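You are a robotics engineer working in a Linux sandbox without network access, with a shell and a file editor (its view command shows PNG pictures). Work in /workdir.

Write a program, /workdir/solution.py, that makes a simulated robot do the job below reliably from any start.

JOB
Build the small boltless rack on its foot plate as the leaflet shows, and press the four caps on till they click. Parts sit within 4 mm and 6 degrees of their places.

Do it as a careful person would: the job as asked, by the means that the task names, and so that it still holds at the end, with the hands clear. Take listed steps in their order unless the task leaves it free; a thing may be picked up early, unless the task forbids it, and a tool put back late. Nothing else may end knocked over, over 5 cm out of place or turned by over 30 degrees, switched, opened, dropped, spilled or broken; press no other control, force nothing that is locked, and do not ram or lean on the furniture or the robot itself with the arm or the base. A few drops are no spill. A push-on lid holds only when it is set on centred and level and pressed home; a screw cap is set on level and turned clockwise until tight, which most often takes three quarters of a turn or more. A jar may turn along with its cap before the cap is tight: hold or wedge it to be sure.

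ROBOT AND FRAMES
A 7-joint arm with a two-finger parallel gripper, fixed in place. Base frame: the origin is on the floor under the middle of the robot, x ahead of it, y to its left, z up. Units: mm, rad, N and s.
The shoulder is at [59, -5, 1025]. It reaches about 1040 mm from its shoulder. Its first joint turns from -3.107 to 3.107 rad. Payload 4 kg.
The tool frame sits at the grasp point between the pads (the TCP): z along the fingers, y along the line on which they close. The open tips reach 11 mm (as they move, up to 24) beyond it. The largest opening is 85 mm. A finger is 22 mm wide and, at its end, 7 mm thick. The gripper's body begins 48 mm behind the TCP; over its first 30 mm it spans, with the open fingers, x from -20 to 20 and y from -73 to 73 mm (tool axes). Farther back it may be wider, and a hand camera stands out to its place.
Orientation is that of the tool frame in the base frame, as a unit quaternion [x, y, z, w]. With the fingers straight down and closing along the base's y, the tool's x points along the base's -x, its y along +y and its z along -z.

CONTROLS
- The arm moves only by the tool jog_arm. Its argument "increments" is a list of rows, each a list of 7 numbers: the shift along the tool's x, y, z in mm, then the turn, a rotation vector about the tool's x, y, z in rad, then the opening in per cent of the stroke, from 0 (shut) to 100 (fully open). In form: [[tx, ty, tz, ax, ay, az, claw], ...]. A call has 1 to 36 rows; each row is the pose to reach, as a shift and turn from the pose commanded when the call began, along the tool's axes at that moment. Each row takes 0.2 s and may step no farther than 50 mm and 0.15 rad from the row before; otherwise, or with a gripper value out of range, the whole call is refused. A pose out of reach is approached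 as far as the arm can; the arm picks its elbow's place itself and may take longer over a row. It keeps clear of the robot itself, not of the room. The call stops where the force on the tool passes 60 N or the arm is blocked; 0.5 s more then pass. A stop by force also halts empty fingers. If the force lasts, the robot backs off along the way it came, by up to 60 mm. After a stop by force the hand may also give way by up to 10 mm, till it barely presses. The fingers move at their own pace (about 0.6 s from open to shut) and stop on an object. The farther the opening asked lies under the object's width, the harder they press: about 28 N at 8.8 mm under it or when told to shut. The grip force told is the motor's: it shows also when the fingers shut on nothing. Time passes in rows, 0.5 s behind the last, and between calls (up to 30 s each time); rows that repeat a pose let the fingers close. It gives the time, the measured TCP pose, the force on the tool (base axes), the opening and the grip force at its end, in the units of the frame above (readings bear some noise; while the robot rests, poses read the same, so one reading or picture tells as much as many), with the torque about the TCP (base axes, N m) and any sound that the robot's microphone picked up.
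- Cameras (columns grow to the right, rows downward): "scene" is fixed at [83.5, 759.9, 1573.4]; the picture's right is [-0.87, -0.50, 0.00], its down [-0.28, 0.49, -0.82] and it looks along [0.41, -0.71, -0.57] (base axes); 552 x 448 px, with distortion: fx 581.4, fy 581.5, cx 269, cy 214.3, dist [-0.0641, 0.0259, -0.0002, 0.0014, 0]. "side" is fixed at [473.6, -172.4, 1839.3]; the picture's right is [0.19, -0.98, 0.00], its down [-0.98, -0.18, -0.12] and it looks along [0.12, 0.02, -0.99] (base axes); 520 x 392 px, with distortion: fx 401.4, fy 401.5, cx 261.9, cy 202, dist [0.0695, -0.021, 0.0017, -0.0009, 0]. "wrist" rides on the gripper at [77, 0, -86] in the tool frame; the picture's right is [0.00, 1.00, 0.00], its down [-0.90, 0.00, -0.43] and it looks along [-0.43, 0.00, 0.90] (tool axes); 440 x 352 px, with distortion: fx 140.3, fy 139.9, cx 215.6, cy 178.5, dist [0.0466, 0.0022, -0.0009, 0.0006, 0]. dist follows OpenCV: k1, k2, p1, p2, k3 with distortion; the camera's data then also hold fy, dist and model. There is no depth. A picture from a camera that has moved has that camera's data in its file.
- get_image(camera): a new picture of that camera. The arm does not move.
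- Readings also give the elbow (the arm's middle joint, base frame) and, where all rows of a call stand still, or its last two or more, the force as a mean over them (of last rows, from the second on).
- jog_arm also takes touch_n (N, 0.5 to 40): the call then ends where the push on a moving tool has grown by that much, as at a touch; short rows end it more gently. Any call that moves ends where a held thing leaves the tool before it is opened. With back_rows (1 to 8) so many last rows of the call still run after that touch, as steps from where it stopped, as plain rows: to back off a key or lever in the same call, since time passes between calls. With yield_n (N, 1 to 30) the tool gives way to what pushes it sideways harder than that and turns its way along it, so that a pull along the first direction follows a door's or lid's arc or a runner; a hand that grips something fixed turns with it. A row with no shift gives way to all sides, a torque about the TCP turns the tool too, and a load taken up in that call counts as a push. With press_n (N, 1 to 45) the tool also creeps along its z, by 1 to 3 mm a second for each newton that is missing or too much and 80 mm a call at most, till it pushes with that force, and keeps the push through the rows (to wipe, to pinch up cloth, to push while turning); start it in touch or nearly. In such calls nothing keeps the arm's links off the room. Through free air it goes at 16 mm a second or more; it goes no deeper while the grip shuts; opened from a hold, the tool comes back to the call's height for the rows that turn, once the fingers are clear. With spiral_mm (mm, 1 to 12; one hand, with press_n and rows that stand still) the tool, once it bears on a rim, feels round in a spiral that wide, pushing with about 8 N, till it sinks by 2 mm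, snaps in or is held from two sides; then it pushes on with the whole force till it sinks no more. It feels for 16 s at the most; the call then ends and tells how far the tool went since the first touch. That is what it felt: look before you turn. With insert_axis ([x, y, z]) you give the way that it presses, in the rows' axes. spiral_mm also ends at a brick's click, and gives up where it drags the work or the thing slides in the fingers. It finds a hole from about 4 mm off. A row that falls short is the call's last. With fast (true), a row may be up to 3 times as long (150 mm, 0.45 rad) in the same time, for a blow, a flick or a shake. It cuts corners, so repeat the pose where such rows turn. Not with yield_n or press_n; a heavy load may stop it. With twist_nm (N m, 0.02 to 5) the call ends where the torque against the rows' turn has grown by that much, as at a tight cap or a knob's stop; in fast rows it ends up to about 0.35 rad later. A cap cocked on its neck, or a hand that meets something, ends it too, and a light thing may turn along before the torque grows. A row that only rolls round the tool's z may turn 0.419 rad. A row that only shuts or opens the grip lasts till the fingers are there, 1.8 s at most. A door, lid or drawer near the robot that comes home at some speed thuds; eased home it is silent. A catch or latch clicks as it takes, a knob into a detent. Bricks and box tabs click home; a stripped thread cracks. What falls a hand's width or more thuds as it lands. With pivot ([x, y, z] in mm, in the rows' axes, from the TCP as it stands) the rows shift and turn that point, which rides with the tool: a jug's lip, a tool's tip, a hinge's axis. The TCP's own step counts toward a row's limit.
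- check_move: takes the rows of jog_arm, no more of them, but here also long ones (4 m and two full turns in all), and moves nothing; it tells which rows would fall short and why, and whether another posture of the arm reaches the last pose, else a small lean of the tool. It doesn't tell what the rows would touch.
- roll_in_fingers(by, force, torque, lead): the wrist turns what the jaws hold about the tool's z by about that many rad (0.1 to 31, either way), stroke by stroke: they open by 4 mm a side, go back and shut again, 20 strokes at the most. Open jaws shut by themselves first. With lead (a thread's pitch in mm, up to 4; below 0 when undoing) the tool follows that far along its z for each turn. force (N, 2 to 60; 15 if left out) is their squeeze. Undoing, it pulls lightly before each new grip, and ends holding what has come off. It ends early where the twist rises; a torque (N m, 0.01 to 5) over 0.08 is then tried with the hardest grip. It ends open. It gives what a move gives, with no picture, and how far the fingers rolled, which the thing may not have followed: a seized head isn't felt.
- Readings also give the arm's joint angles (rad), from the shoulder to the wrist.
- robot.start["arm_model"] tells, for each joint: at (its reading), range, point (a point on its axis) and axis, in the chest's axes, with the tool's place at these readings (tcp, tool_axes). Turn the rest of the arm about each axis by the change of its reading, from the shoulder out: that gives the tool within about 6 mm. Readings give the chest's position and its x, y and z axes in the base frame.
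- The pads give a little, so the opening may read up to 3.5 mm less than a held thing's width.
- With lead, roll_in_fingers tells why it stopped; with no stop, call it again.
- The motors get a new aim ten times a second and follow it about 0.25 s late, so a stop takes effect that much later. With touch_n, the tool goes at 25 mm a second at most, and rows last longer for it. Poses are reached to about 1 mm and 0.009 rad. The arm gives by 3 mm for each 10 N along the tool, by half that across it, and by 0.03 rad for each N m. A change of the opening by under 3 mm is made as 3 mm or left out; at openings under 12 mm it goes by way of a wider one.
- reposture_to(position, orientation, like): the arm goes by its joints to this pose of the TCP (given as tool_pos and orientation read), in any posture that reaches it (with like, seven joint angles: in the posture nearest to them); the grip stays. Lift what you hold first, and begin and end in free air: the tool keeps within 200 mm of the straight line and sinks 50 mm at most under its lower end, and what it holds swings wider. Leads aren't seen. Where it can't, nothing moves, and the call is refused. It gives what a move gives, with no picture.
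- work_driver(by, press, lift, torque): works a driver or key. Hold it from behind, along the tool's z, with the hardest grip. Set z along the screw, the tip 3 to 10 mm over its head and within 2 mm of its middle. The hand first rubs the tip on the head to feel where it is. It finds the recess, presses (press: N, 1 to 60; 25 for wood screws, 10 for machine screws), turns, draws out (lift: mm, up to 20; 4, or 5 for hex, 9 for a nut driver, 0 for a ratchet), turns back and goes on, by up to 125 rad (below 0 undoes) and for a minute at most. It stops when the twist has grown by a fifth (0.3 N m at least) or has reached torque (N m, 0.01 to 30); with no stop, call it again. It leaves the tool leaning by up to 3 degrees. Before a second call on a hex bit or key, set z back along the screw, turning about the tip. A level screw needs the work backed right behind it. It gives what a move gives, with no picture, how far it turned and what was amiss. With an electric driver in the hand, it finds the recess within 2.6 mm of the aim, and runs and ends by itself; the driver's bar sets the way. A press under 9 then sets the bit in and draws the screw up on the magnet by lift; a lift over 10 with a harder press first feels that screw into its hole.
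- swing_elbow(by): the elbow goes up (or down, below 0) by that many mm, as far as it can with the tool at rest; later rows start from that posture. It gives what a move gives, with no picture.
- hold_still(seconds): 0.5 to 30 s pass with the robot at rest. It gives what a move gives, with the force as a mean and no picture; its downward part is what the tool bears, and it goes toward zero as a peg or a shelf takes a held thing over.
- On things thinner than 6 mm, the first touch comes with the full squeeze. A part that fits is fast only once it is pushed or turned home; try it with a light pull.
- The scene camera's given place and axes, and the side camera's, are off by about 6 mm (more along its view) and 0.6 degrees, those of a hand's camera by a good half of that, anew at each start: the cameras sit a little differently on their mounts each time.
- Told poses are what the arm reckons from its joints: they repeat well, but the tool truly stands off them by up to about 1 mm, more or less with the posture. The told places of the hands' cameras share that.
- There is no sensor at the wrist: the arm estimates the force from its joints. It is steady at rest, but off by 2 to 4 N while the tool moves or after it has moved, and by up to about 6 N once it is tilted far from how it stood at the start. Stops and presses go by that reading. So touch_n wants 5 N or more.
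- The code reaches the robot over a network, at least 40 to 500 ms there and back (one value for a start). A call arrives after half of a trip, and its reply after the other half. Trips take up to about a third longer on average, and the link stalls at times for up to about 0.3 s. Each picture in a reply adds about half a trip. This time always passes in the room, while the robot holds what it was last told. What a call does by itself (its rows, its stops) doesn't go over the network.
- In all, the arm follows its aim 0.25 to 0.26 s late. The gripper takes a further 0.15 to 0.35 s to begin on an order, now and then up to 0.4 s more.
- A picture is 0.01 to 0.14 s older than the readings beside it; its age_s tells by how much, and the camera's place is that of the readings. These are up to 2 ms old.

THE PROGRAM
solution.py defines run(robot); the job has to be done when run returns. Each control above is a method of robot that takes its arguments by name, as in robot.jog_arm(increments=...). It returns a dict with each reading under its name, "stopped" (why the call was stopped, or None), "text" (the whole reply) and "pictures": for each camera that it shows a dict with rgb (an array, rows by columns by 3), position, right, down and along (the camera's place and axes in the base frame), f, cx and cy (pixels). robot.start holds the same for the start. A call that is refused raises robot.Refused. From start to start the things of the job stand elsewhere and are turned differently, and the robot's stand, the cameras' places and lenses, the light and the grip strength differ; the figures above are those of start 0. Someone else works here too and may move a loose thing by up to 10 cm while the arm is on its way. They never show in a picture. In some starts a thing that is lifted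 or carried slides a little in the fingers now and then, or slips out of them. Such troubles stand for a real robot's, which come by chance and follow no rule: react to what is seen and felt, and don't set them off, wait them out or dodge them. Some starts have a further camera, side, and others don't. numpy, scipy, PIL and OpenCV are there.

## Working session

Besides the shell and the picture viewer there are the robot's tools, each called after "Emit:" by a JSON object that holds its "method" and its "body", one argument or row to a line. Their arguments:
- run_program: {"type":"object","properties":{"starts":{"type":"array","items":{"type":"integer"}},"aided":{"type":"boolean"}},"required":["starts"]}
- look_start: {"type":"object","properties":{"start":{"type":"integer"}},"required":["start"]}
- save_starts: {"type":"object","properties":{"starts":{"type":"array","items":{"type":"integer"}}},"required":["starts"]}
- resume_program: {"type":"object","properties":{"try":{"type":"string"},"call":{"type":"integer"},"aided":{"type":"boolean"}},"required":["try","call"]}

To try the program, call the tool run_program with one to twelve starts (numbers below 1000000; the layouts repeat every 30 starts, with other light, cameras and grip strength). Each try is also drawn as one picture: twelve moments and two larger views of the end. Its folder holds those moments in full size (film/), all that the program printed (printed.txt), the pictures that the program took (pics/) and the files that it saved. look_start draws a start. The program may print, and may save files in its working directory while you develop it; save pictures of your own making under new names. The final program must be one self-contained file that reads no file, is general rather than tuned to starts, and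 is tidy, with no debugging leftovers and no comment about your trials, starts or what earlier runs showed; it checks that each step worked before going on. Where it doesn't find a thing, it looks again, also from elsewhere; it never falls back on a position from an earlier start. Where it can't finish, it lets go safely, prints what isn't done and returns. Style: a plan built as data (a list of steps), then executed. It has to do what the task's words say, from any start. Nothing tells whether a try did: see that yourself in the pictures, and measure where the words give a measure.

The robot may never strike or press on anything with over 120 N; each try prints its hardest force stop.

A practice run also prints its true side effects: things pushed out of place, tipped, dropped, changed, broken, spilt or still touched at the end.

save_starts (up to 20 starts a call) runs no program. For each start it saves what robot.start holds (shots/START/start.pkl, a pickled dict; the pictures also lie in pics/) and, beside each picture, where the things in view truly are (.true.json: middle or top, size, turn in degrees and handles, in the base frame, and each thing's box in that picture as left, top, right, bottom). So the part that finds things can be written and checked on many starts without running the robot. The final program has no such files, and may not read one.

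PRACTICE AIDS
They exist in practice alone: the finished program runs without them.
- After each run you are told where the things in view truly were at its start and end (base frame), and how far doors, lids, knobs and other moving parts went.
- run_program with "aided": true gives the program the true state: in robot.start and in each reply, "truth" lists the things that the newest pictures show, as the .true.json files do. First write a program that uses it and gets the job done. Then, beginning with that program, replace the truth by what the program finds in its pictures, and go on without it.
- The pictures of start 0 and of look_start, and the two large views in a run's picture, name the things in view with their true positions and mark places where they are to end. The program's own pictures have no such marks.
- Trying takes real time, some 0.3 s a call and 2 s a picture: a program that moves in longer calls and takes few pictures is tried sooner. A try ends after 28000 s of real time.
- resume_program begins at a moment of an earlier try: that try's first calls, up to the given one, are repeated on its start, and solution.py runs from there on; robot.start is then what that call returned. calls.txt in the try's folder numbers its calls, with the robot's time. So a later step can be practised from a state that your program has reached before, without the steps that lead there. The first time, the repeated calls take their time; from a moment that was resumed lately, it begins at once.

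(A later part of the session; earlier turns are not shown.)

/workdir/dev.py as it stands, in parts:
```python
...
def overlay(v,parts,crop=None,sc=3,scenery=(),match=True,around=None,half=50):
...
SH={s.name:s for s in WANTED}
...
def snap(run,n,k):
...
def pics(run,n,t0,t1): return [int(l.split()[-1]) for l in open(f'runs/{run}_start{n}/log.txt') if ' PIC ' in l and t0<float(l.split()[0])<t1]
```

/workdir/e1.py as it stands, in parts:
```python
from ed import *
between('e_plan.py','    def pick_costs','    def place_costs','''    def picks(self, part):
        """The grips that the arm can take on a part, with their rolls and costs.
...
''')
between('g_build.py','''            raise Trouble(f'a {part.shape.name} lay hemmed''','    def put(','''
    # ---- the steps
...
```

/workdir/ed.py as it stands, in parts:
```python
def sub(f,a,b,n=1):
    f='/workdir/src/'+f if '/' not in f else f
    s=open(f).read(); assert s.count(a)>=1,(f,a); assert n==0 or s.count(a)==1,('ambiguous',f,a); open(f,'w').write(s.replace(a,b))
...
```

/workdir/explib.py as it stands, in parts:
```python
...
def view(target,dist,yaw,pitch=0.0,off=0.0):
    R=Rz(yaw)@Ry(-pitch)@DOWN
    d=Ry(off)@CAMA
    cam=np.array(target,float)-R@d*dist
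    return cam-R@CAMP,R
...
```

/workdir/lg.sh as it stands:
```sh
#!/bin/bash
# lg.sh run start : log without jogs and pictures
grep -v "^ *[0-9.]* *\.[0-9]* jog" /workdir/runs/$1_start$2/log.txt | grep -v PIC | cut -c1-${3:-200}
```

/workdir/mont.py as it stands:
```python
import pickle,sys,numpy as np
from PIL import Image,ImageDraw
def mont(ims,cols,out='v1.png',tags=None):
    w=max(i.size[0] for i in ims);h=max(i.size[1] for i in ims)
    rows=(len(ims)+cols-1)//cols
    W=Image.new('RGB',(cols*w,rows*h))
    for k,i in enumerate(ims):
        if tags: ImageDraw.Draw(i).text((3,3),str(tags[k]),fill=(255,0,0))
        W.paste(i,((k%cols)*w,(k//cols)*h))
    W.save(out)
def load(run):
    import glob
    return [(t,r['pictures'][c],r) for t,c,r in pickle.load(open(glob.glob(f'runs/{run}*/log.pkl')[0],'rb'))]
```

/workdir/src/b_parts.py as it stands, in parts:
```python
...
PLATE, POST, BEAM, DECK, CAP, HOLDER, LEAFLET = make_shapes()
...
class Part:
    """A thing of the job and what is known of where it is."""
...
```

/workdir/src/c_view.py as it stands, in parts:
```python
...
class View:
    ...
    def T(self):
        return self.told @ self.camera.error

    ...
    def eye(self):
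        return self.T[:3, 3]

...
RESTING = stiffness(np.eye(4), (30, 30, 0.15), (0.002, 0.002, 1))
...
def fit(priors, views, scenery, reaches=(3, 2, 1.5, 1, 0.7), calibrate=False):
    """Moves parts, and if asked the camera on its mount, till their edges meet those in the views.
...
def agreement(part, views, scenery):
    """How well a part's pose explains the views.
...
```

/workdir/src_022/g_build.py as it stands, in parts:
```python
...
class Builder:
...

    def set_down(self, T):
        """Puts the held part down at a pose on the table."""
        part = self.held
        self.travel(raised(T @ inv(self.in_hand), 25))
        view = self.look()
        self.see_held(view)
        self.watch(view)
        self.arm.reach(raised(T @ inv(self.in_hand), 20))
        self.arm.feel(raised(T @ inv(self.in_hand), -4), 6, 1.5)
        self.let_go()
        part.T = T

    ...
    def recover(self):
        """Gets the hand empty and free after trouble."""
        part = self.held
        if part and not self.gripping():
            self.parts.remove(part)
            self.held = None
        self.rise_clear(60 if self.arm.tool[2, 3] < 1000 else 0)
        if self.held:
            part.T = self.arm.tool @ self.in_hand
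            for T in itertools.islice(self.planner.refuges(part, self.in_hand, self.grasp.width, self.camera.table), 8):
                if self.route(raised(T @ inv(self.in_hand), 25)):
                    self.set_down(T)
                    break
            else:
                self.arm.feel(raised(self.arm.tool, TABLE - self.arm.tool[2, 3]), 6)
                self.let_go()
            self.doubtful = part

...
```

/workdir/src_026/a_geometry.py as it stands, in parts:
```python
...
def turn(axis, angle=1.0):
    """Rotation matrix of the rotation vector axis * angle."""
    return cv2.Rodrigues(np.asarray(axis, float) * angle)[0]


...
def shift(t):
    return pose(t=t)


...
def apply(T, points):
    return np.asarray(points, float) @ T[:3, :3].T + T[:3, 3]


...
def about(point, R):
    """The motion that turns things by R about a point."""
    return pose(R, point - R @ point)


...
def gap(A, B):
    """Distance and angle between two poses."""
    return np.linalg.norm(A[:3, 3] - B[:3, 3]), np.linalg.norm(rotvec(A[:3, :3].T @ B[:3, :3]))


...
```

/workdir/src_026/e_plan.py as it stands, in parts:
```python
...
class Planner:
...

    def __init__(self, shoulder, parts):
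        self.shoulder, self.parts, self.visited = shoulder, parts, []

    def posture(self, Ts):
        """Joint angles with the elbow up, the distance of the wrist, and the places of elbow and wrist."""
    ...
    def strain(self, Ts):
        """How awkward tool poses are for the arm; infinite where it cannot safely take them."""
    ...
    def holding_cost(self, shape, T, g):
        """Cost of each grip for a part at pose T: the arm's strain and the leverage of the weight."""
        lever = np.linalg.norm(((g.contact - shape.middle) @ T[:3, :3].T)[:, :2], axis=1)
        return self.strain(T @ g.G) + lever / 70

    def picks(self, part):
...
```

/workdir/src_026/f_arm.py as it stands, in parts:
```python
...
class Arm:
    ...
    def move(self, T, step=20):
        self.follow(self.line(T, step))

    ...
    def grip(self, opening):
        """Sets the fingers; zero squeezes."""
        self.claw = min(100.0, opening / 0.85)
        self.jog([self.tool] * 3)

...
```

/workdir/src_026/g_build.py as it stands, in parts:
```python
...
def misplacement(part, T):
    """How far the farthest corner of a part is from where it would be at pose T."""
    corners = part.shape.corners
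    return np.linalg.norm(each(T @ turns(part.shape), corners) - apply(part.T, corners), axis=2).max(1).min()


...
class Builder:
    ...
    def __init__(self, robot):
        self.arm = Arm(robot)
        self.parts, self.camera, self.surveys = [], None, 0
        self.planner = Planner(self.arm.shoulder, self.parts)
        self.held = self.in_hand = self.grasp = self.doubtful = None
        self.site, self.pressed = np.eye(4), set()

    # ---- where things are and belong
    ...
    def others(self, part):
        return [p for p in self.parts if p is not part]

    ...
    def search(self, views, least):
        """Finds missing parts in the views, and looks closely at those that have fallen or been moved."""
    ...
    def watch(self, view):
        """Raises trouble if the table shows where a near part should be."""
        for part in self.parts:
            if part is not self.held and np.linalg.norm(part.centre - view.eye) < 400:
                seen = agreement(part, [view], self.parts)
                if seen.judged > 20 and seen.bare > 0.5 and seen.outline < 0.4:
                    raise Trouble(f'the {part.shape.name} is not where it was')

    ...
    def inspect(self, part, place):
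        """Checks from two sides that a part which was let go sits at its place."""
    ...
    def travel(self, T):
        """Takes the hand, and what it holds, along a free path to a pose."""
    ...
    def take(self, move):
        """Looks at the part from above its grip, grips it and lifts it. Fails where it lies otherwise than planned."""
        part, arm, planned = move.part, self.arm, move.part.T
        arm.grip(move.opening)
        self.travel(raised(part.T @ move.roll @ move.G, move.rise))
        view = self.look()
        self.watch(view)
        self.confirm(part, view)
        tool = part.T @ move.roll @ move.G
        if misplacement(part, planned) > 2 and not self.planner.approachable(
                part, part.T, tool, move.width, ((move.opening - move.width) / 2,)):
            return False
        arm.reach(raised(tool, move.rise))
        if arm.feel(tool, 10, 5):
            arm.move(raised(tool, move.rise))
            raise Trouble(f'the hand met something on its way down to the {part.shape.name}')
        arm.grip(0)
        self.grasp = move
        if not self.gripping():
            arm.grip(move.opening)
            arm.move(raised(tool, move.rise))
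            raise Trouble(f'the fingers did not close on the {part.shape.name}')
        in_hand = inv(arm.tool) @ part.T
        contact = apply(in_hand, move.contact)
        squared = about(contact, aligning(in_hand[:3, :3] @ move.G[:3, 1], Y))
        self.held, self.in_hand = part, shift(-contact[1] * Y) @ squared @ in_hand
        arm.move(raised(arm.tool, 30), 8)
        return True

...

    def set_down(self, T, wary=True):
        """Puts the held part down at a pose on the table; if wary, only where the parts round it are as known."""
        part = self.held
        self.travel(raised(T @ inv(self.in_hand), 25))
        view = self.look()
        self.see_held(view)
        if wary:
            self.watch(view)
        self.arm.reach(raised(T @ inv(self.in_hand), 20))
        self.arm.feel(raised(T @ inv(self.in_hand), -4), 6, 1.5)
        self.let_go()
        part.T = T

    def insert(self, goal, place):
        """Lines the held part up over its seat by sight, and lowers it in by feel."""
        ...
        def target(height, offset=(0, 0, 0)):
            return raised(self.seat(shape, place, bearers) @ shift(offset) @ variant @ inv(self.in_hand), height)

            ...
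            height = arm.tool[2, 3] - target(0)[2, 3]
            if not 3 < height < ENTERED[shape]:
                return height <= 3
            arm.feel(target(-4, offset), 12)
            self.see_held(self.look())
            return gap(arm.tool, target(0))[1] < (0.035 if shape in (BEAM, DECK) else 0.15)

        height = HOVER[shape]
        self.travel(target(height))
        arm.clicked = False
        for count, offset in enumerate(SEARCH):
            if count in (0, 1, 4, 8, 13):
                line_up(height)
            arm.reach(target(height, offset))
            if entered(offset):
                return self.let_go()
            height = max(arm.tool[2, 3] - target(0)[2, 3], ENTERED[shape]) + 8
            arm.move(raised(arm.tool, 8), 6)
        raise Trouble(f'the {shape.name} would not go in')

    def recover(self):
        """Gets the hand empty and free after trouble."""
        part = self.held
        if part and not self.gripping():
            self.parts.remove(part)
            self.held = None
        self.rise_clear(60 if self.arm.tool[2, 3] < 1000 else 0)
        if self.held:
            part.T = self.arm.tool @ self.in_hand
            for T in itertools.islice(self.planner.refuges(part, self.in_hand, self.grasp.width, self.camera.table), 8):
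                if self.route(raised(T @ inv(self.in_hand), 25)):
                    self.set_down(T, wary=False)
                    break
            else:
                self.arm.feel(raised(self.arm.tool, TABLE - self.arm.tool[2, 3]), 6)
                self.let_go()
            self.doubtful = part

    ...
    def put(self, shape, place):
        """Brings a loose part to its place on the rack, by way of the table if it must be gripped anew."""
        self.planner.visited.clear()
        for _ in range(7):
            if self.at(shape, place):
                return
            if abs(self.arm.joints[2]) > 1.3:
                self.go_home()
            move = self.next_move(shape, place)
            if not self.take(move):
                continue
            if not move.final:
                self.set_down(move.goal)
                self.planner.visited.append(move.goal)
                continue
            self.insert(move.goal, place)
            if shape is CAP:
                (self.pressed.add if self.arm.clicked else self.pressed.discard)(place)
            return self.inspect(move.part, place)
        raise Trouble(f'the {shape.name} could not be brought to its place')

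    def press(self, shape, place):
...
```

Emit:
{"method": "run_program", "body": {
  "starts": [158,160,162,163,164,165,168,170,171,172,173,174]
}}

```text
start 158: the program ran to its end; ended at 808 s after 300 calls; force stops 0; side effects: none; picture: runs/028_start158/film.png
truly, at the start (base frame, mm): rack foot plate middle [604.0, -120.0, 761.0], turned 178.0 degrees; rack post middle [713.0, 141.0, 820.0], turned -26.0 degrees; rack post middle [700.0, 52.0, 820.0], turned -47.0 degrees; rack post middle [562.0, 219.0, 820.0], turned -92.0 degrees; rack post middle [629.0, 324.0, 820.0], turned -146.0 degrees; rack beam middle [566.0, -345.0, 752.0], turned -75.0 degrees; rack beam middle [498.0, -350.0, 752.0], turned -95.0 degrees; rack deck middle [753.0, -418.0, 758.0], turned -92.0 degrees; post cap middle [505.0, 118.0, 748.0], turned -96.0 degrees; post cap middle [532.0, 33.0, 748.0], turned -35.0 degrees; post cap middle [524.0, 311.0, 748.0], turned -163.0 degrees; post cap middle [501.0, 224.0, 748.0], turned -65.0 degrees
truly, at the end (base frame, mm): rack foot plate middle [604.0, -120.0, 761.0], turned 178.0 degrees; rack post middle [487.0, -55.0, 832.0], turned 178.0 degrees; rack post middle [726.0, -65.0, 832.0], turned 178.0 degrees; rack post middle [721.0, -185.0, 832.0], turned -2.0 degrees; rack post middle [482.0, -175.0, 832.0], turned 178.0 degrees; rack beam middle [602.0, -180.0, 863.0], turned -2.0 degrees; rack beam middle [607.0, -61.0, 863.0], turned -2.0 degrees; rack deck middle [604.0, -121.0, 885.0], turned 178.0 degrees; post cap middle [482.0, -175.0, 908.0], turned -93.0 degrees; post cap middle [487.0, -55.0, 908.0], turned -92.0 degrees; post cap middle [721.0, -185.0, 908.0], turned 88.0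 degrees; post cap middle [726.0, -65.0, 908.0], turned 178.0 degrees
The rack is built and its four caps have clicked home.

start 160: the program ran to its end; ended at 910 s after 339 calls; force stops 0; side effects: none; picture: runs/028_start160/film.png
truly, at the start (base frame, mm): rack foot plate middle [646.0, -146.0, 761.0], turned -92.0 degrees; rack post middle [808.0, 118.0, 820.0], turned -100.0 degrees; rack post middle [545.0, 311.0, 820.0], turned 77.0 degrees; rack post middle [561.0, 85.0, 820.0], turned 97.0 degrees; rack post middle [778.0, -73.0, 820.0], turned -86.0 degrees; rack beam middle [580.0, -497.0, 752.0], turned -87.0 degrees; rack beam middle [498.0, -346.0, 752.0], turned 90.0 degrees; rack deck middle [725.0, -567.0, 758.0], turned 70.0 degrees; post cap middle [505.0, -16.0, 748.0], turned -125.0 degrees; post cap middle [512.0, -70.0, 748.0], turned -160.0 degrees; post cap middle [500.0, 161.0, 748.0], turned -166.0 degrees; post cap middle [606.0, 64.0, 748.0], turned 91.0 degrees; post holder middle [723.0, 130.0, 760.0], turned -90.0 degrees
truly, at the end (base frame, mm): rack foot plate middle [646.0, -146.0, 761.0], turned -92.0 degrees; rack post middle [591.0, -24.0, 832.0], turned 88.0 degrees; rack post middle [581.0, -264.0, 832.0], turned 88.0 degrees; rack post middle [711.0, -29.0, 832.0], turned 88.0 degrees; rack post middle [702.0, -268.0, 832.0], turned -92.0 degrees; rack beam middle [587.0, -145.0, 863.0], turned -92.0 degrees; rack beam middle [706.0, -149.0, 863.0], turned 88.0 degrees; rack deck middle [647.0, -146.0, 885.0], turned 88.0 degrees; post cap middle [581.0, -264.0, 909.0], turned 177.0 degrees; post cap middle [591.0, -24.0, 909.0], turned -92.0 degrees; post cap middle [702.0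, -268.0, 908.0], turned -92.0 degrees; post cap middle [711.0, -30.0, 908.0], turned 88.0 degrees
stand post 2: the part fell out of the fingers
The rack is built and its four caps have clicked home.

start 162: the program ran to its end; ended at 970 s after 332 calls; force stops 0; side effects: none; picture: runs/028_start162/film.png
truly, at the start (base frame, mm): rack foot plate middle [488.0, -216.0, 761.0], turned -109.0 degrees; rack post middle [353.0, 38.0, 820.0], turned 128.0 degrees; rack post middle [679.0, -251.0, 820.0], turned 55.0 degrees; rack post middle [489.0, -4.0, 820.0], turned -108.0 degrees; rack post middle [701.0, 13.0, 756.0], turned -177.0 degrees; rack beam middle [475.0, -507.0, 752.0], turned -85.0 degrees; rack beam middle [402.0, -543.0, 752.0], turned -79.0 degrees; rack deck middle [635.0, -585.0, 758.0], turned -27.0 degrees; post cap middle [745.0, 145.0, 748.0], turned -51.0 degrees; post cap middle [420.0, 47.0, 748.0], turned -128.0 degrees; post cap middle [645.0, -46.0, 748.0], turned 92.0 degrees; post cap middle [611.0, 188.0, 748.0], turned -95.0 degrees; post holder middle [558.0, 56.0, 760.0], turned -87.0 degrees
truly, at the end (base frame, mm): rack foot plate middle [488.0, -216.0, 761.0], turned -109.0 degrees; rack post middle [392.0, -309.0, 832.0], turned 71.0 degrees; rack post middle [583.0, -122.0, 832.0], turned 71.0 degrees; rack post middle [506.0, -349.0, 832.0], turned -109.0 degrees; rack post middle [470.0, -83.0, 832.0], turned 71.0 degrees; rack beam middle [431.0, -196.0, 863.0], turned -109.0 degrees; rack beam middle [544.0, -235.0, 863.0], turned -109.0 degrees; rack deck middle [488.0, -216.0, 885.0], turned -109.0 degrees; post cap middle [393.0, -309.0, 909.0], turned -110.0 degrees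; post cap middle [470.0, -83.0, 909.0], turned 161.0 degrees; post cap middle [506.0, -348.0, 908.0], turned 72.0 degrees; post cap middle [583.0, -122.0, 908.0], turned -109.0 degrees; post holder middle [558.0, 56.0, 760.0], turned -87.0 degrees
The rack is built and its four caps have clicked home.

start 163: the program ran to its end; ended at 1008 s after 370 calls; force stops 0; side effects: none; picture: runs/028_start163/film.png
truly, at the start (base frame, mm): rack foot plate middle [621.0, -87.0, 761.0], turned -81.0 degrees; rack post middle [463.0, 127.0, 820.0], turned -133.0 degrees; rack post middle [590.0, 251.0, 750.0], turned 103.0 degrees; rack post middle [519.0, 332.0, 820.0], turned -161.0 degrees; rack post middle [763.0, 164.0, 820.0], turned -179.0 degrees; rack beam middle [534.0, -420.0, 752.0], turned -103.0 degrees; rack beam middle [467.0, -321.0, 752.0], turned -89.0 degrees; rack deck middle [670.0, -390.0, 758.0], turned -101.0 degrees; post cap middle [808.0, 159.0, 748.0], turned 133.0 degrees; post cap middle [697.0, 297.0, 748.0], turned -85.0 degrees; post cap middle [578.0, 201.0, 748.0], turned 115.0 degrees; post cap middle [459.0, -145.0, 748.0], turned 174.0 degrees
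truly, at the end (base frame, mm): rack foot plate middle [621.0, -87.0, 761.0], turned -81.0 degrees; rack post middle [699.0, -197.0, 832.0], turned -81.0 degrees; rack post middle [544.0, 22.0, 832.0], turned -81.0 degrees; rack post middle [662.0, 40.0, 832.0], turned 99.0 degrees; rack post middle [581.0, -215.0, 832.0], turned 99.0 degrees; rack beam middle [562.0, -96.0, 863.0], turned -81.0 degrees; rack beam middle [681.0, -78.0, 863.0], turned -81.0 degrees; rack deck middle [622.0, -88.0, 885.0], turned -81.0 degrees; post cap middle [544.0, 21.0, 909.0], turned 10.0 degrees; post cap middle [699.0, -197.0, 908.0], turned -81.0 degrees; post cap middle [662.0, 39.0, 908.0], turned 99.0 degrees; post cap middle [580.0, -214.0, 908.0], turned -81.0 degrees
hook in beam 2: the deck is not where it was
The rack is built and its four caps have clicked home.

start 164: the program ran to its end; ended at 788 s after 292 calls; force stops 0; side effects: none; picture: runs/028_start164/film.png
truly, at the start (base frame, mm): rack foot plate middle [629.0, -117.0, 761.0], turned 1.0 degrees; rack post middle [466.0, 228.0, 820.0], turned 35.0 degrees; rack post middle [534.0, 314.0, 820.0], turned -4.0 degrees; rack post middle [477.0, 50.0, 820.0], turned -139.0 degrees; rack post middle [562.0, 16.0, 820.0], turned -67.0 degrees; rack beam middle [495.0, -383.0, 752.0], turned 88.0 degrees; rack beam middle [409.0, -540.0, 752.0], turned 93.0 degrees; rack deck middle [717.0, -471.0, 758.0], turned 150.0 degrees; post cap middle [418.0, 42.0, 748.0], turned -55.0 degrees; post cap middle [691.0, 36.0, 748.0], turned -2.0 degrees; post cap middle [532.0, 23.0, 748.0], turned -89.0 degrees; post cap middle [801.0, 206.0, 748.0], turned 68.0 degrees
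truly, at the end (base frame, mm): rack foot plate middle [629.0, -117.0, 761.0], turned 1.0 degrees; rack post middle [508.0, -60.0, 832.0], turned 1.0 degrees; rack post middle [750.0, -175.0, 832.0], turned 1.0 degrees; rack post middle [511.0, -180.0, 832.0], turned -179.0 degrees; rack post middle [747.0, -55.0, 832.0], turned 1.0 degrees; rack beam middle [628.0, -57.0, 863.0], turned -179.0 degrees; rack beam middle [630.0, -177.0, 863.0], turned -179.0 degrees; rack deck middle [629.0, -116.0, 885.0], turned -179.0 degrees; post cap middle [508.0, -60.0, 908.0], turned -88.0 degrees; post cap middle [749.0, -175.0, 908.0], turned 2.0 degrees; post cap middle [511.0, -180.0, 909.0], turned -89.0 degrees; post cap middle [747.0, -55.0, 908.0], turned 91.0 degrees; post holder middle [673.0, 131.0, 760.0], turned -90.0 degrees
The rack is built and its four caps have clicked home.

start 165: the program ran to its end; ended at 1044 s after 357 calls; force stops 0; side effects: none; picture: runs/028_start165/film.png
truly, at the start (base frame, mm): rack foot plate middle [655.0, -141.0, 761.0], turned -98.0 degrees; rack post middle [609.0, 68.0, 820.0], turned 117.0 degrees; rack post middle [805.0, -133.0, 820.0], turned -82.0 degrees; rack post middle [666.0, 220.0, 820.0], turned -37.0 degrees; rack post middle [509.0, -80.0, 820.0], turned 98.0 degrees; rack beam middle [474.0, -325.0, 752.0], turned -88.0 degrees; rack beam middle [524.0, -446.0, 752.0], turned -91.0 degrees; rack deck middle [706.0, -454.0, 758.0], turned -129.0 degrees; post cap middle [552.0, 60.0, 748.0], turned 36.0 degrees; post cap middle [547.0, 140.0, 748.0], turned -55.0 degrees; post cap middle [821.0, -19.0, 748.0], turned -111.0 degrees; post cap middle [572.0, 192.0,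 748.0], turned 11.0 degrees
truly, at the end (base frame, mm): rack foot plate middle [655.0, -141.0, 761.0], turned -98.0 degrees; rack post middle [699.0, -268.0, 832.0], turned 82.0 degrees; rack post middle [611.0, -14.0, 832.0], turned -98.0 degrees; rack post middle [579.0, -252.0, 832.0], turned -98.0 degrees; rack post middle [730.0, -30.0, 832.0], turned 82.0 degrees; rack beam middle [714.0, -149.0, 863.0], turned 82.0 degrees; rack beam middle [596.0, -133.0, 863.0], turned -98.0 degrees; rack deck middle [656.0, -142.0, 885.0], turned -98.0 degrees; post cap middle [580.0, -251.0, 908.0], turned -7.0 degrees; post cap middle [730.0, -30.0, 909.0], turned -7.0 degrees; post cap middle [611.0, -14.0, 908.0], turned -7.0 degrees; post cap middle [699.0, -267.0, 908.0], turned -98.0 degrees
clear round the plate: the part fell out of the fingers
The rack is built and its four caps have clicked home.

start 168: the program ran to its end; ended at 759 s after 246 calls; force stops 0; side effects: none; picture: runs/028_start168/film.png
truly, at the start (base frame, mm): rack foot plate middle [543.0, -145.0, 761.0], turned -156.0 degrees; rack post middle [408.0, 269.0, 820.0], turned -82.0 degrees; rack post middle [494.0, -4.0, 750.0], turned 89.0 degrees; rack post middle [688.0, 59.0, 820.0], turned 179.0 degrees; rack post middle [385.0, 162.0, 820.0], turned -159.0 degrees; rack beam middle [471.0, -430.0, 752.0], turned 86.0 degrees; rack beam middle [375.0, -420.0, 752.0], turned -88.0 degrees; rack deck middle [631.0, -512.0, 758.0], turned 130.0 degrees; post cap middle [502.0, 299.0, 748.0], turned 92.0 degrees; post cap middle [394.0, 35.0, 748.0], turned -118.0 degrees; post cap middle [574.0, 255.0, 748.0], turned 33.0 degrees; post cap middle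 [753.0, 216.0, 748.0], turned 82.0 degrees; post holder middle [605.0, 84.0, 760.0], turned -85.0 degrees
truly, at the end (base frame, mm): rack foot plate middle [543.0, -145.0, 761.0], turned -156.0 degrees; rack post middle [677.0, -151.0, 832.0], turned -157.0 degrees; rack post middle [494.0, -4.0, 750.0], turned 89.0 degrees; rack post middle [688.0, 59.0, 820.0], turned 179.0 degrees; rack post middle [385.0, 162.0, 820.0], turned -159.0 degrees; rack beam middle [471.0, -430.0, 752.0], turned 86.0 degrees; rack beam middle [375.0, -420.0, 752.0], turned -88.0 degrees; rack deck middle [631.0, -512.0, 758.0], turned 130.0 degrees; post cap middle [502.0, 299.0, 748.0], turned 92.0 degrees; post cap middle [394.0, 35.0, 748.0], turned -118.0 degrees; post cap middle [574.0, 255.0, 748.0], turned 33.0 degrees; post cap middle [753.0, 216.0, 748.0], turned 82.0 degrees; post holder middle [605.0, 84.0, 760.0], turned -85.0 degrees; rack leaflet middle [890.0, -134.0, 873.0], turned -89.0 degrees
stand post 2: the post is not where it was
stand post 2: the post is not where it was
stand post 2: the post is not where it was
stand post 2: the post is not where it was
stand post 2: the post is not where it was
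stand post 2: the post is not where it was
Not done: stand post 2, stand post 3, stand post 4, hook in beam 1, hook in beam 2, lay the deck on, set cap 1 on, set cap 2 on, set cap 3 on, set cap 4 on, press cap 1 home, press cap 2 home, press cap 3 home, press cap 4 home

start 170: the program ran to its end; ended at 873 s after 295 calls; force stops 0; side effects: none; picture: runs/028_start170/film.png
truly, at the start (base frame, mm): rack foot plate middle [540.0, -204.0, 761.0], turned -10.0 degrees; rack post middle [368.0, 76.0, 820.0], turned -16.0 degrees; rack post middle [571.0, -21.0, 820.0], turned -13.0 degrees; rack post middle [500.0, 280.0, 820.0], turned 13.0 degrees; rack post middle [714.0, 168.0, 820.0], turned 26.0 degrees; rack beam middle [484.0, -471.0, 752.0], turned -90.0 degrees; rack beam middle [377.0, -520.0, 752.0], turned -72.0 degrees; rack deck middle [618.0, -440.0, 758.0], turned -89.0 degrees; post cap middle [506.0, 185.0, 748.0], turned 33.0 degrees; post cap middle [753.0, 269.0, 748.0], turned -33.0 degrees; post cap middle [441.0, 242.0, 748.0], turned -37.0 degrees; post cap middle [464.0, 25.0, 748.0], turned 94.0 degrees; post holder middle [623.0, 130.0, 760.0], turned -90.0 degrees
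truly, at the end (base frame, mm): rack foot plate middle [540.0, -204.0, 761.0], turned -10.0 degrees; rack post middle [412.0, -242.0, 832.0], turned 170.0 degrees; rack post middle [669.0, -166.0, 832.0], turned 170.0 degrees; rack post middle [648.0, -284.0, 832.0], turned 170.0 degrees; rack post middle [433.0, -124.0, 832.0], turned 170.0 degrees; rack beam middle [551.0, -145.0, 863.0], turned -10.0 degrees; rack beam middle [530.0, -263.0, 863.0], turned -10.0 degrees; rack deck middle [541.0, -203.0, 885.0], turned 170.0 degrees; post cap middle [647.0, -284.0, 908.0], turned -10.0 degrees; post cap middle [433.0, -124.0, 908.0], turned 170.0 degrees; post cap middle [413.0, -242.0, 908.0], turned -100.0 degrees; post cap middle [669.0, -166.0, 908.0], turned -10.0 degrees; post holder middle [623.0, 130.0, 760.0], turned -90.0 degrees
The rack is built and its four caps have clicked home.

start 171: the program ran to its end; ended at 962 s after 344 calls; force stops 0; side effects: none; picture: runs/028_start171/film.png
truly, at the start (base frame, mm): rack foot plate middle [613.0, -94.0, 761.0], turned 94.0 degrees; rack post middle [426.0, 23.0, 820.0], turned 178.0 degrees; rack post middle [563.0, 336.0, 820.0], turned -59.0 degrees; rack post middle [492.0, 355.0, 820.0], turned -161.0 degrees; rack post middle [623.0, 371.0, 820.0], turned 122.0 degrees; rack beam middle [524.0, -391.0, 752.0], turned 85.0 degrees; rack beam middle [390.0, -263.0, 752.0], turned -78.0 degrees; rack deck middle [711.0, -408.0, 758.0], turned 1.0 degrees; post cap middle [419.0, 317.0, 748.0], turned 53.0 degrees; post cap middle [381.0, 110.0, 748.0], turned 24.0 degrees; post cap middle [805.0, 189.0, 748.0], turned -2.0 degrees; post cap middle [379.0, -66.0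, 748.0], turned 50.0 degrees
truly, at the end (base frame, mm): rack foot plate middle [613.0, -94.0, 761.0], turned 94.0 degrees; rack post middle [561.0, -217.0, 832.0], turned 94.0 degrees; rack post middle [681.0, -210.0, 832.0], turned -86.0 degrees; rack post middle [665.0, 29.0, 832.0], turned 94.0 degrees; rack post middle [546.0, 22.0, 832.0], turned 94.0 degrees; rack beam middle [674.0, -90.0, 863.0], turned 94.0 degrees; rack beam middle [554.0, -98.0, 863.0], turned -86.0 degrees; rack deck middle [615.0, -93.0, 885.0], turned 94.0 degrees; post cap middle [681.0, -209.0, 909.0], turned 94.0 degrees; post cap middle [666.0, 29.0, 908.0], turned -86.0 degrees; post cap middle [546.0, 21.0, 908.0], turned -86.0 degrees; post cap middle [562.0, -217.0, 909.0], turned 93.0 degrees
lay the deck on: the deck is not where it was
The rack is built and its four caps have clicked home.

start 172: the program ran to its end; ended at 1389 s after 468 calls; force stops 0; side effects: none; picture: runs/028_start172/film.png
truly, at the start (base frame, mm): rack foot plate middle [768.0, -156.0, 761.0], turned 84.0 degrees; rack post middle [537.0, 96.0, 820.0], turned -134.0 degrees; rack post middle [559.0, 14.0, 820.0], turned -50.0 degrees; rack post middle [678.0, 255.0, 820.0], turned 36.0 degrees; rack post middle [634.0, 72.0, 750.0], turned 139.0 degrees; rack beam middle [517.0, -349.0, 752.0], turned 88.0 degrees; rack beam middle [592.0, -428.0, 752.0], turned -90.0 degrees; rack deck middle [787.0, -515.0, 758.0], turned -51.0 degrees; post cap middle [768.0, 333.0, 748.0], turned -71.0 degrees; post cap middle [614.0, 217.0, 748.0], turned -16.0 degrees; post cap middle [588.0, 168.0, 748.0], turned 97.0 degrees; post cap middle [661.0, 62.0, 748.0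], turned 39.0 degrees
truly, at the end (base frame, mm): rack foot plate middle [768.0, -156.0, 761.0], turned 84.0 degrees; rack post middle [814.0, -282.0, 832.0], turned 84.0 degrees; rack post middle [695.0, -268.0, 832.0], turned -96.0 degrees; rack post middle [840.0, -43.0, 832.0], turned 84.0 degrees; rack post middle [721.0, -30.0, 832.0], turned -96.0 degrees; rack beam middle [827.0, -163.0, 863.0], turned 84.0 degrees; rack beam middle [709.0, -150.0, 863.0], turned -96.0 degrees; rack deck middle [768.0, -155.0, 885.0], turned -96.0 degrees; post cap middle [840.0, -43.0, 908.0], turned -96.0 degrees; post cap middle [695.0, -268.0, 908.0], turned -96.0 degrees; post cap middle [721.0, -30.0, 908.0], turned 84.0 degrees; post cap middle [814.0, -282.0, 908.0], turned 84.0 degrees
stand post 2: the part fell out of the fingers
stand post 4: the part fell out of the fingers
stand post 4: the part fell out of the fingers
The rack is built and its four caps have clicked home.

start 173: the program ran to its end; ended at 951 s after 346 calls; force stops 0; side effects: none; picture: runs/028_start173/film.png
truly, at the start (base frame, mm): rack foot plate middle [581.0, -144.0, 761.0], turned 7.0 degrees; rack post middle [635.0, 33.0, 820.0], turned 31.0 degrees; rack post middle [509.0, 287.0, 820.0], turned 101.0 degrees; rack post middle [375.0, 166.0, 820.0], turned 65.0 degrees; rack post middle [394.0, -133.0, 820.0], turned 80.0 degrees; rack beam middle [578.0, -305.0, 752.0], turned 173.0 degrees; rack beam middle [402.0, -492.0, 752.0], turned 84.0 degrees; rack deck middle [627.0, -580.0, 758.0], turned 151.0 degrees; post cap middle [515.0, 155.0, 748.0], turned -5.0 degrees; post cap middle [814.0, 135.0, 748.0], turned 145.0 degrees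; post cap middle [392.0, 97.0, 748.0], turned -71.0 degrees; post cap middle [493.0, 67.0, 748.0], turned -105.0 degrees; post holder middle [623.0, 130.0, 760.0], turned -90.0 degrees
truly, at the end (base frame, mm): rack foot plate middle [581.0, -144.0, 761.0], turned 7.0 degrees; rack post middle [469.0, -218.0, 832.0], turned 7.0 degrees; rack post middle [707.0, -188.0, 832.0], turned -173.0 degrees; rack post middle [454.0, -99.0, 832.0], turned 7.0 degrees; rack post middle [692.0, -70.0, 832.0], turned 7.0 degrees; rack beam middle [588.0, -204.0, 863.0], turned -173.0 degrees; rack beam middle [573.0, -85.0, 863.0], turned -173.0 degrees; rack deck middle [581.0, -145.0, 885.0], turned -173.0 degrees; post cap middle [692.0, -70.0, 909.0], turned 8.0 degrees; post cap middle [454.0, -99.0, 908.0], turned 7.0 degrees; post cap middle [470.0, -218.0, 908.0], turned -83.0 degrees; post cap middle [706.0, -189.0, 908.0], turned 8.0 degrees
stand post 1: the part fell out of the fingers
The rack is built and its four caps have clicked home.

start 174: the program ran to its end; ended at 1446 s after 493 calls; force stops 0; side effects: none; picture: runs/028_start174/film.png
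truly, at the start (base frame, mm): rack foot plate middle [563.0, -185.0, 761.0], turned 93.0 degrees; rack post middle [665.0, -38.0, 750.0], turned 2.0 degrees; rack post middle [536.0, 79.0, 820.0], turned -179.0 degrees; rack post middle [368.0, 1.0, 820.0], turned 3.0 degrees; rack post middle [451.0, 228.0, 820.0], turned 137.0 degrees; rack beam middle [496.0, -558.0, 752.0], turned -94.0 degrees; rack beam middle [407.0, -409.0, 752.0], turned -111.0 degrees; rack deck middle [635.0, -524.0, 758.0], turned -105.0 degrees; post cap middle [370.0, 155.0, 748.0], turned 108.0 degrees; post cap middle [381.0, -85.0, 748.0], turned 100.0 degrees; post cap middle [476.0, 111.0, 748.0], turned -17.0 degrees; post cap middle [406.0, -189.0, 748.0], turned -119.0 degrees; post holder middle [663.0, 116.0, 760.0], turned -100.0 degrees
truly, at the end (base frame, mm): rack foot plate middle [563.0, -185.0, 761.0], turned 93.0 degrees; rack post middle [509.0, -308.0, 832.0], turned 93.0 degrees; rack post middle [616.0, -63.0, 832.0], turned 93.0 degrees; rack post middle [496.0, -69.0, 832.0], turned -87.0 degrees; rack post middle [629.0, -302.0, 832.0], turned 93.0 degrees; rack beam middle [503.0, -189.0, 863.0], turned -87.0 degrees; rack beam middle [622.0, -182.0, 863.0], turned -87.0 degrees; rack deck middle [564.0, -185.0, 885.0], turned -87.0 degrees; post cap middle [616.0, -63.0, 909.0], turned 94.0 degrees; post cap middle [509.0, -308.0, 908.0], turned 93.0 degrees; post cap middle [629.0, -301.0, 908.0], turned 93.0 degrees; post cap middle [496.0, -69.0, 908.0], turned 4.0 degrees; post holder middle [663.0, 116.0, 760.0], turned -100.0 degrees
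stand post 3: the part fell out of the fingers
stand post 4: the cap is not where it was
stand post 4: the part fell out of the fingers
The rack is built and its four caps have clicked home.
```

```bash
cd /workdir && ./lg.sh 028 168 330 | grep -v "feel\|held\|rack foot" | head -24
```

```text
   0.0 RECOVER None 85.3
   8.9    .2 rep 0  [556.1, -64.4, 1060.3] F [-0.3, 0.1, -0.6] w 85.3 q3 0.0 
 133.4 SURVEY cpu 43 cam [-2.17  4.01  0.13] [-0.15 -0.17 -0.23] foot[544,-145,761] leaf[932,-133,837] post[605,84,760] deck[632,-512,758] beam[472,-430,752] beam[375,-420,752] post[688,59,820] post[494,-4,750]t89 post[408,269,820] post[386,162,820] cap[394,35,748] cap[754,216,748] cap[503,299,748] cap[575,255,748]
 133.4 PUT post (1, -1)
 133.4  TAKE [408. 269. 820.] contact [  0.   0. 136.] close 0 lean 0/0 roll 0.00 open 42.0 final
 160.8   confirm post [-1.0, 0.3, 0.0] [0.0, -0.0, -1.3] [  0.52   0.88 119.05   0.1 ] -
 200.0   INSPECT post mis 0.6 -
 200.0 PUT post (1, 1)
 200.0  TAKE [688.  59. 820.] contact [  0.   0. 136.] close 0 lean 0/0 roll 0.00 open 42.0 final
 212.5 TROUBLE the post is not where it was
 212.5 RECOVER None 42.4
 299.1 SURVEY cpu 2 cam [-2.17  4.01  0.13] [-0.15 -0.17 -0.23] foot[543,-144,761] leaf[931,-133,837] post[605,84,760] deck[632,-511,758] beam[472,-430,752] beam[376,-420,752] post[688,59,820] post[494,-4,750]t89 post[677,-152,832] post[386,162,820] cap[394,35,748] cap[754,216,748] cap[503,299,748] cap[575,255,748]
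 299.1 PUT post (1, 1)
 299.1  TAKE [688.  59. 820.] contact [  0.   0. 136.] close 0 lean 0/0 roll 0.00 open 42.0 final
 320.1 TROUBLE the post is not where it was
 320.1 RECOVER None 42.1
 408.3 SURVEY cpu 2 cam [-2.17  4.01  0.13] [-0.15 -0.17 -0.23] foot[543,-145,761] leaf[932,-133,837] post[605,84,760] deck[632,-512,758] beam[472,-430,752] beam[375,-420,752] post[688,59,820] post[494,-3,750]t89 post[677,-151,832] post[385,162,820] cap[394,35,748] cap[754,216,748] cap[503,299,748] cap[575,255,748]
 408.3 PUT post (1, 1)
 408.3  TAKE [688.  59. 820.] contact [  0.   0. 136.] close 0 lean 0/0 roll 0.00 open 42.0 final
 429.2 TROUBLE the post is not where it was
 429.2 RECOVER None 42.1
 516.1 SURVEY cpu 3 cam [-2.17  4.01  0.13] [-0.15 -0.17 -0.23] foot[543,-145,761] leaf[931,-134,837] post[605,84,760] deck[631,-512,758] beam[472,-430,752] beam[375,-420,752] post[688,59,820] post[494,-4,750]t89 post[677,-152,831] post[386,162,820] cap[394,35,748] cap[754,216,748] cap[503,299,748] cap[575,255,748]
 516.1 PUT post (1, 1)
 516.1  TAKE [688.  59. 820.] contact [  0.   0. 136.] close 0 lean 0/0 roll 0.00 open 42.0 final
```

```bash
cd /workdir && cat > t20.py <<'EOF'
exec(open('/workdir/dev.py').read())
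k=pics('028',168,201,213)[0]; v,parts,held,s=snap('028',168,k)
for p in parts:
    if np.linalg.norm(p.centre-v.eye)<400: print(p.shape.name,np.round(p.centre),np.array(agreement(p,[v],parts)))
p=min(parts,key=lambda p:np.linalg.norm(p.centre-(688,59,820))); t=Part(POST,p.T); o=[q for q in parts if q is not p]
fit({t:RESTING},[v],o,(4,3,2,1.5,1,.7)); print(gap(t.T,p.T),np.array(agreement(t,[v],o)))
a=overlay(v,[p],sc=4,scenery=parts,around=apply(p.T,100*Z),half=55); b=overlay(v,[t],sc=4,scenery=o,around=apply(p.T,100*Z),half=55)
im=Image.new('RGB',(1320,440)); im.paste(Image.fromarray(v.rgb),(0,0)); im.paste(a,(440,0)); im.paste(b,(880,0)); im.save('v1.png')
EOF
OMP_NUM_THREADS=1 python t20.py
```

```text
post holder [605.  84. 760.] [  0.59   0.98 124.84   0.  ]
post [688.  59. 820.] [  0.62   0.88 136.21   0.08]
post [494.  -4. 750.] [  0.68   0.79 102.33   0.09]
post [ 677. -151.  832.] [0.79 0.9  9.47 0.04]
post [386. 162. 820.] [ 0.18  0.25 38.77  0.71]
cap [754. 216. 748.] [ 0.79  0.9  49.99  0.1 ]
cap [503. 299. 748.] [0. 0. 0. 0.]
cap [575. 255. 748.] [ 0.96  0.79 29.56  0.02]
(np.float64(0.5400320213639724), np.float64(0.021314883703697926)) [  0.65   0.89 136.34   0.08]
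```

View /workdir/v1.png

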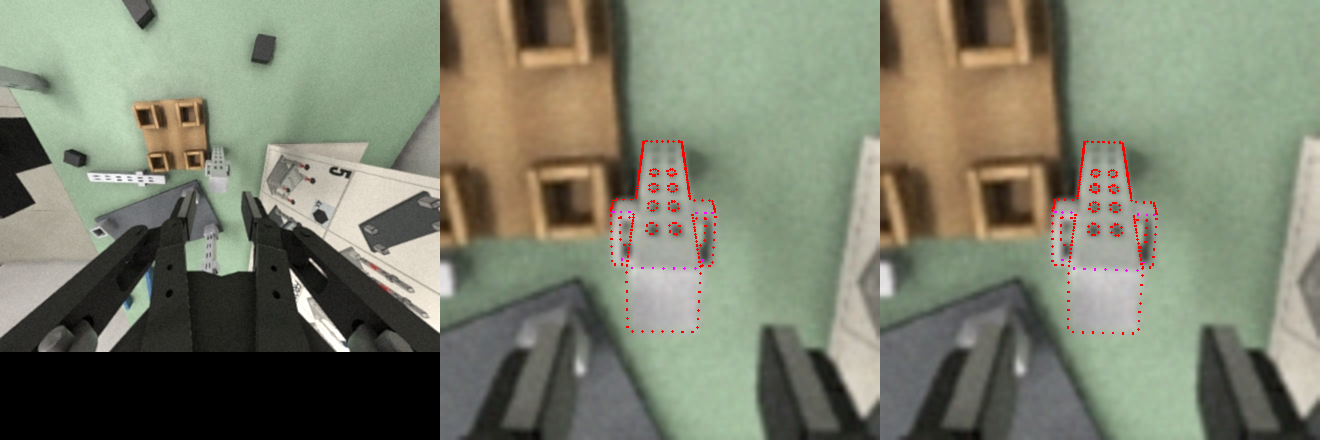

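```bash
cd /workdir && cat > /tmp/e.py <<'EOF'
import sys; sys.path.insert(0,'/workdir')
from ed import *
sub('g_build.py','''    def set_down(self, T, wary=True):
        """Puts the held part down at a pose on the table; if wary, only where the parts round it are as known."""
''','''    def set_down(self, T):
        """Puts the held part down at a pose on the table."""
''')
sub('g_build.py','''        if wary:
            self.watch(view)
''','''        self.watch(view)
''')
sub('g_build.py','self.set_down(T, wary=False)','self.set_down(T)')
sub('g_build.py','''        """Raises trouble if the table shows where a near part should be."""
        for part in self.parts:
            if part is not self.held and np.linalg.norm(part.centre - view.eye) < 400:
                seen = agreement(part, [view], self.parts)
                if seen.judged > 20 and seen.bare > 0.5 and seen.outline < 0.4:
''','''        """Raises trouble if the table shows where a near part should be; once for each, since a survey settles it."""
        for part in self.others(self.held):
            if part not in self.queried and np.linalg.norm(part.centre - view.eye) < 400:
                seen = agreement(part, [view], self.parts)
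                if seen.judged > 20 and seen.bare > 0.5 and seen.outline < 0.4:
                    self.queried.add(part)
''')
sub('g_build.py','''        self.site, self.pressed = np.eye(4), set()
''','''        self.site, self.pressed, self.queried = np.eye(4), set(), set()
''')
sub('e_plan.py','''    def __init__(self, shoulder, parts):
        self.shoulder, self.parts, self.visited = shoulder, parts, []
''','''    def __init__(self, shoulder, parts):
        self.shoulder, self.parts = shoulder, parts
        self.visited, self.tried = [], []  # where the part in work has lain, and the tool poses used on it
''')
sub('e_plan.py','''        """Cost of each grip for a part at pose T: the arm's strain and the leverage of the weight."""
        lever = np.linalg.norm(((g.contact - shape.middle) @ T[:3, :3].T)[:, :2], axis=1)
        return self.strain(T @ g.G) + lever / 70
''','''        """Cost of each grip for a part at pose T: the arm's strain, the weight's leverage and earlier tries of it."""
        tools = T @ g.G
        lever = np.linalg.norm(((g.contact - shape.middle) @ T[:3, :3].T)[:, :2], axis=1)
        repeats = sum((np.linalg.norm(tools[:, :3, 3] - past[:3, 3], axis=1) < 40)
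                      & (np.linalg.norm(tools[:, :3, :3] - past[:3, :3], axis=(1, 2)) < 0.75) for past in self.tried)
        return self.strain(tools) + lever / 70 + 2 * repeats
''')
sub('g_build.py','''        part, arm, planned = move.part, self.arm, move.part.T
        arm.grip(move.opening)
''','''        part, arm, planned = move.part, self.arm, move.part.T
        self.planner.tried.append(part.T @ move.roll @ move.G)
        arm.grip(move.opening)
''')
sub('g_build.py','''        self.travel(target(height))
        arm.clicked = False
''','''        self.travel(target(height))
        self.planner.tried.append(target(0))
        arm.clicked = False
''')
sub('g_build.py','''            return self.inspect(move.part, place)
''','''            self.inspect(move.part, place)
            return self.planner.tried.clear()
''')
EOF
python /tmp/e.py; ./build.sh; awk 'length>120' src/*.py; sed -n '/def put/,/def press/p' src/g_build.py
```

```text
built
    def put(self, shape, place):
        """Brings a loose part to its place on the rack, by way of the table if it must be gripped anew."""
        self.planner.visited.clear()
        for _ in range(7):
            if self.at(shape, place):
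                return
            if abs(self.arm.joints[2]) > 1.3:
                self.go_home()
            move = self.next_move(shape, place)
            if not self.take(move):
                continue
            if not move.final:
                self.set_down(move.goal)
                self.planner.visited.append(move.goal)
                continue
            self.insert(move.goal, place)
            if shape is CAP:
                (self.pressed.add if self.arm.clicked else self.pressed.discard)(place)
            self.inspect(move.part, place)
            return self.planner.tried.clear()
        raise Trouble(f'the {shape.name} could not be brought to its place')

    def press(self, shape, place):
```

```bash
cd /workdir && cat > t21.py <<'EOF'
import glob,re,collections,numpy as np
D=collections.defaultdict(list)
for f in sorted(glob.glob('runs/0*_start*/log.txt')):
    if f[5:8] not in ('018','019','020','021','026','028'): continue
    L=open(f).read().split('\n')
    for i,l in enumerate(L):
        tag=f[5:-8].replace('_start',':')+'@'+l.split()[0] if l.strip() else ''
        if ' confirm ' in l:
            v=[float(x) for x in re.findall(r'\[([^\]]*)\]',l)[2].split()]; n=l.split()[2]
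            D['confirm outline '+n].append((v[0],tag)); D['confirm -bare '+n].append((-v[3],tag))
        if ' rack ' in l and 'foot' in l:
            q=re.findall(r'(\w+) \[[^\]]*\] q([\d.]+)/(\d+)',l)
            if int(q[0][2])>80: D['plate'].append((float(q[0][1]),tag))
            if 'INSPECT' in L[i+1]: D['inspect '+q[1][0]].append((float(q[1][1]),tag+'/'+q[1][2]))
for k,v in sorted(D.items()): v.sort(); print(k,len(v),'med %.2f'%v[len(v)//2][0],' '.join('%.2f(%s)'%x for x in v[:3]))
EOF
python t21.py
```

```text
confirm -bare beam 104 med -0.00 -0.00(018:15@352.8) -0.00(018:15@409.3) -0.00(018:21@331.7)
confirm -bare cap 215 med -0.03 -0.15(026:153@605.0) -0.15(028:174@1254.0) -0.12(021:139@1003.0)
confirm -bare deck 52 med -0.00 -0.05(028:162@580.4) -0.03(018:4@434.3) -0.03(020:132@565.5)
confirm -bare post 240 med -0.05 -0.30(021:149@129.7) -0.29(021:149@213.4) -0.29(028:172@234.2)
confirm outline beam 104 med 1.00 0.79(028:171@380.5) 0.89(019:128@394.2) 0.93(020:132@465.1)
confirm outline cap 215 med 0.97 0.68(026:151@1168.9) 0.69(026:150@627.9) 0.73(021:147@553.7)
confirm outline deck 52 med 0.83 0.50(028:162@580.4) 0.54(020:132@565.5) 0.61(018:4@434.3)
confirm outline post 240 med 0.73 0.37(026:150@159.4) 0.40(028:174@175.9) 0.45(028:172@423.2)
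inspect beam 101 med 0.93 0.79(026:154@356.0/281) 0.80(021:146@375.8/284) 0.80(021:149@343.8/304)
inspect cap 276 med 0.77 0.55(026:153@706.5/112) 0.59(019:120@699.9/115) 0.59(020:138@683.5/114)
inspect deck 50 med 0.85 0.66(026:150@494.0/363) 0.69(028:174@1111.3/377) 0.72(026:153@518.5/356)
inspect post 204 med 0.76 0.38(026:155@397.0/145) 0.45(026:150@277.4/262) 0.46(026:153@229.9/265)
plate 798 med 0.83 0.35(028:174@1295.1) 0.40(028:174@1161.7) 0.44(028:160@638.6)
```

```bash
cd /workdir && cat > t22.py <<'EOF'
exec(open('/workdir/dev.py').read())
import re
rng=np.random.default_rng(0); R=[]
files=[f for f in sorted(glob.glob('runs/0*_start*/log.txt')) if f[5:8] in ('021','026','028')][int(sys.argv[1])::2]
for f in files:
    run,n=f[5:8],int(f[14:-8]); L=open(f).read().split('\n')
    for i,l in enumerate(L):
        if ' confirm ' in l and 'PIC' in L[i-1]:
            v,parts,held,s=snap(run,n,int(L[i-1].split()[-1])); sh=SH[l.split()[2]]
            take=next(x for x in L[i::-1] if 'TAKE' in x); c=np.array([float(x) for x in re.search(r'\[([^\]]*)\]',take)[1].split()])
            p=min([p for p in parts if p.shape is sh],key=lambda p:np.linalg.norm(p.centre-c)); o=[q for q in parts if q is not p]
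            def go(T):
                t=Part(sh,T); fit({t:RESTING},[v],o,(4,3,2,1.5,1,.7)); return t,agreement(t,[v],o)
            good,a=go(p.T); R.append((sh.name,0,0,*a))
            for d in (10,16,25,50,90):
                an=rng.uniform(0,7); t,a=go(shift((d*np.cos(an),d*np.sin(an),0))@about(good.centre,turn(Z,rng.normal(0,.3)))@good.T)
                R.append((sh.name,d,misplacement(good,t.T),*a))
pickle.dump(R,open(f'/tmp/conf{sys.argv[1]}.pkl','wb'))
EOF
export OMP_NUM_THREADS=1; (python t22.py 0 & python t22.py 1; wait); python - <<'EOF'
import pickle,numpy as np
R=pickle.load(open('/tmp/conf0.pkl','rb'))+pickle.load(open('/tmp/conf1.pkl','rb'))
rules={'now':lambda o,b:(o<.35)|(b>.3),'A':lambda o,b:(o<.3)|(b>.45),'B':lambda o,b:(o-b<.1)|(o<.3),'C':lambda o,b:(o-b<.15),'D':lambda o,b:(o-.5*b<.25)}
for n in ('post','beam','deck','cap'):
    A=np.array([r[1:] for r in R if r[0]==n]); d,m,o,c,j,b=A.T
    g=d==0; print(n,g.sum(),'good: o-b',np.round(np.sort((o-b)[g])[:4],2),'o-b/2',np.round(np.sort((o-b/2)[g])[:4],2))
    for k,f in rules.items(): print('  ',k,'false alarms',f(o,b)[g].sum(),'missed 6-15mm %d/%d'%((~f(o,b))[(m>6)&(m<15)].sum(),((m>6)&(m<15)).sum()),'15-40 %d/%d'%((~f(o,b))[(m>15)&(m<40)].sum(),((m>15)&(m<40)).sum()),'>40 %d/%d'%((~f(o,b))[m>40].sum(),(m>40).sum()))
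EOF
```

```text
post 132 good: o-b [0.17 0.21 0.23 0.26] o-b/2 [0.29 0.3  0.33 0.38]
   now false alarms 0 missed 6-15mm 20/65 15-40 12/268 >40 2/286
   A false alarms 0 missed 6-15mm 30/65 15-40 24/268 >40 3/286
   B false alarms 0 missed 6-15mm 27/65 15-40 17/268 >40 2/286
   C false alarms 0 missed 6-15mm 25/65 15-40 21/268 >40 10/286
   D false alarms 0 missed 6-15mm 25/65 15-40 15/268 >40 4/286
beam 54 good: o-b [0.79 0.94 0.96 0.97] o-b/2 [0.79 0.94 0.96 0.97]
   now false alarms 0 missed 6-15mm 28/40 15-40 24/54 >40 18/120
   A false alarms 0 missed 6-15mm 29/40 15-40 24/54 >40 19/120
   B false alarms 0 missed 6-15mm 28/40 15-40 24/54 >40 19/120
   C false alarms 0 missed 6-15mm 28/40 15-40 24/54 >40 18/120
   D false alarms 0 missed 6-15mm 28/40 15-40 24/54 >40 18/120
deck 26 good: o-b [0.46 0.61 0.67 0.68] o-b/2 [0.48 0.62 0.68 0.69]
   now false alarms 0 missed 6-15mm 10/11 15-40 4/24 >40 0/77
   A false alarms 0 missed 6-15mm 11/11 15-40 5/24 >40 0/77
   B false alarms 0 missed 6-15mm 11/11 15-40 5/24 >40 0/77
   C false alarms 0 missed 6-15mm 11/11 15-40 5/24 >40 0/77
   D false alarms 0 missed 6-15mm 11/11 15-40 4/24 >40 0/77
cap 114 good: o-b [0.66 0.68 0.68 0.69] o-b/2 [0.68 0.69 0.71 0.73]
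   now false alarms 0 missed 6-15mm 5/29 15-40 1/154 >40 9/228
   A false alarms 0 missed 6-15mm 10/29 15-40 5/154 >40 12/228
   B false alarms 0 missed 6-15mm 6/29 15-40 1/154 >40 12/228
   C false alarms 0 missed 6-15mm 1/29 15-40 1/154 >40 12/228
   D false alarms 0 missed 6-15mm 5/29 15-40 1/154 >40 13/228
```

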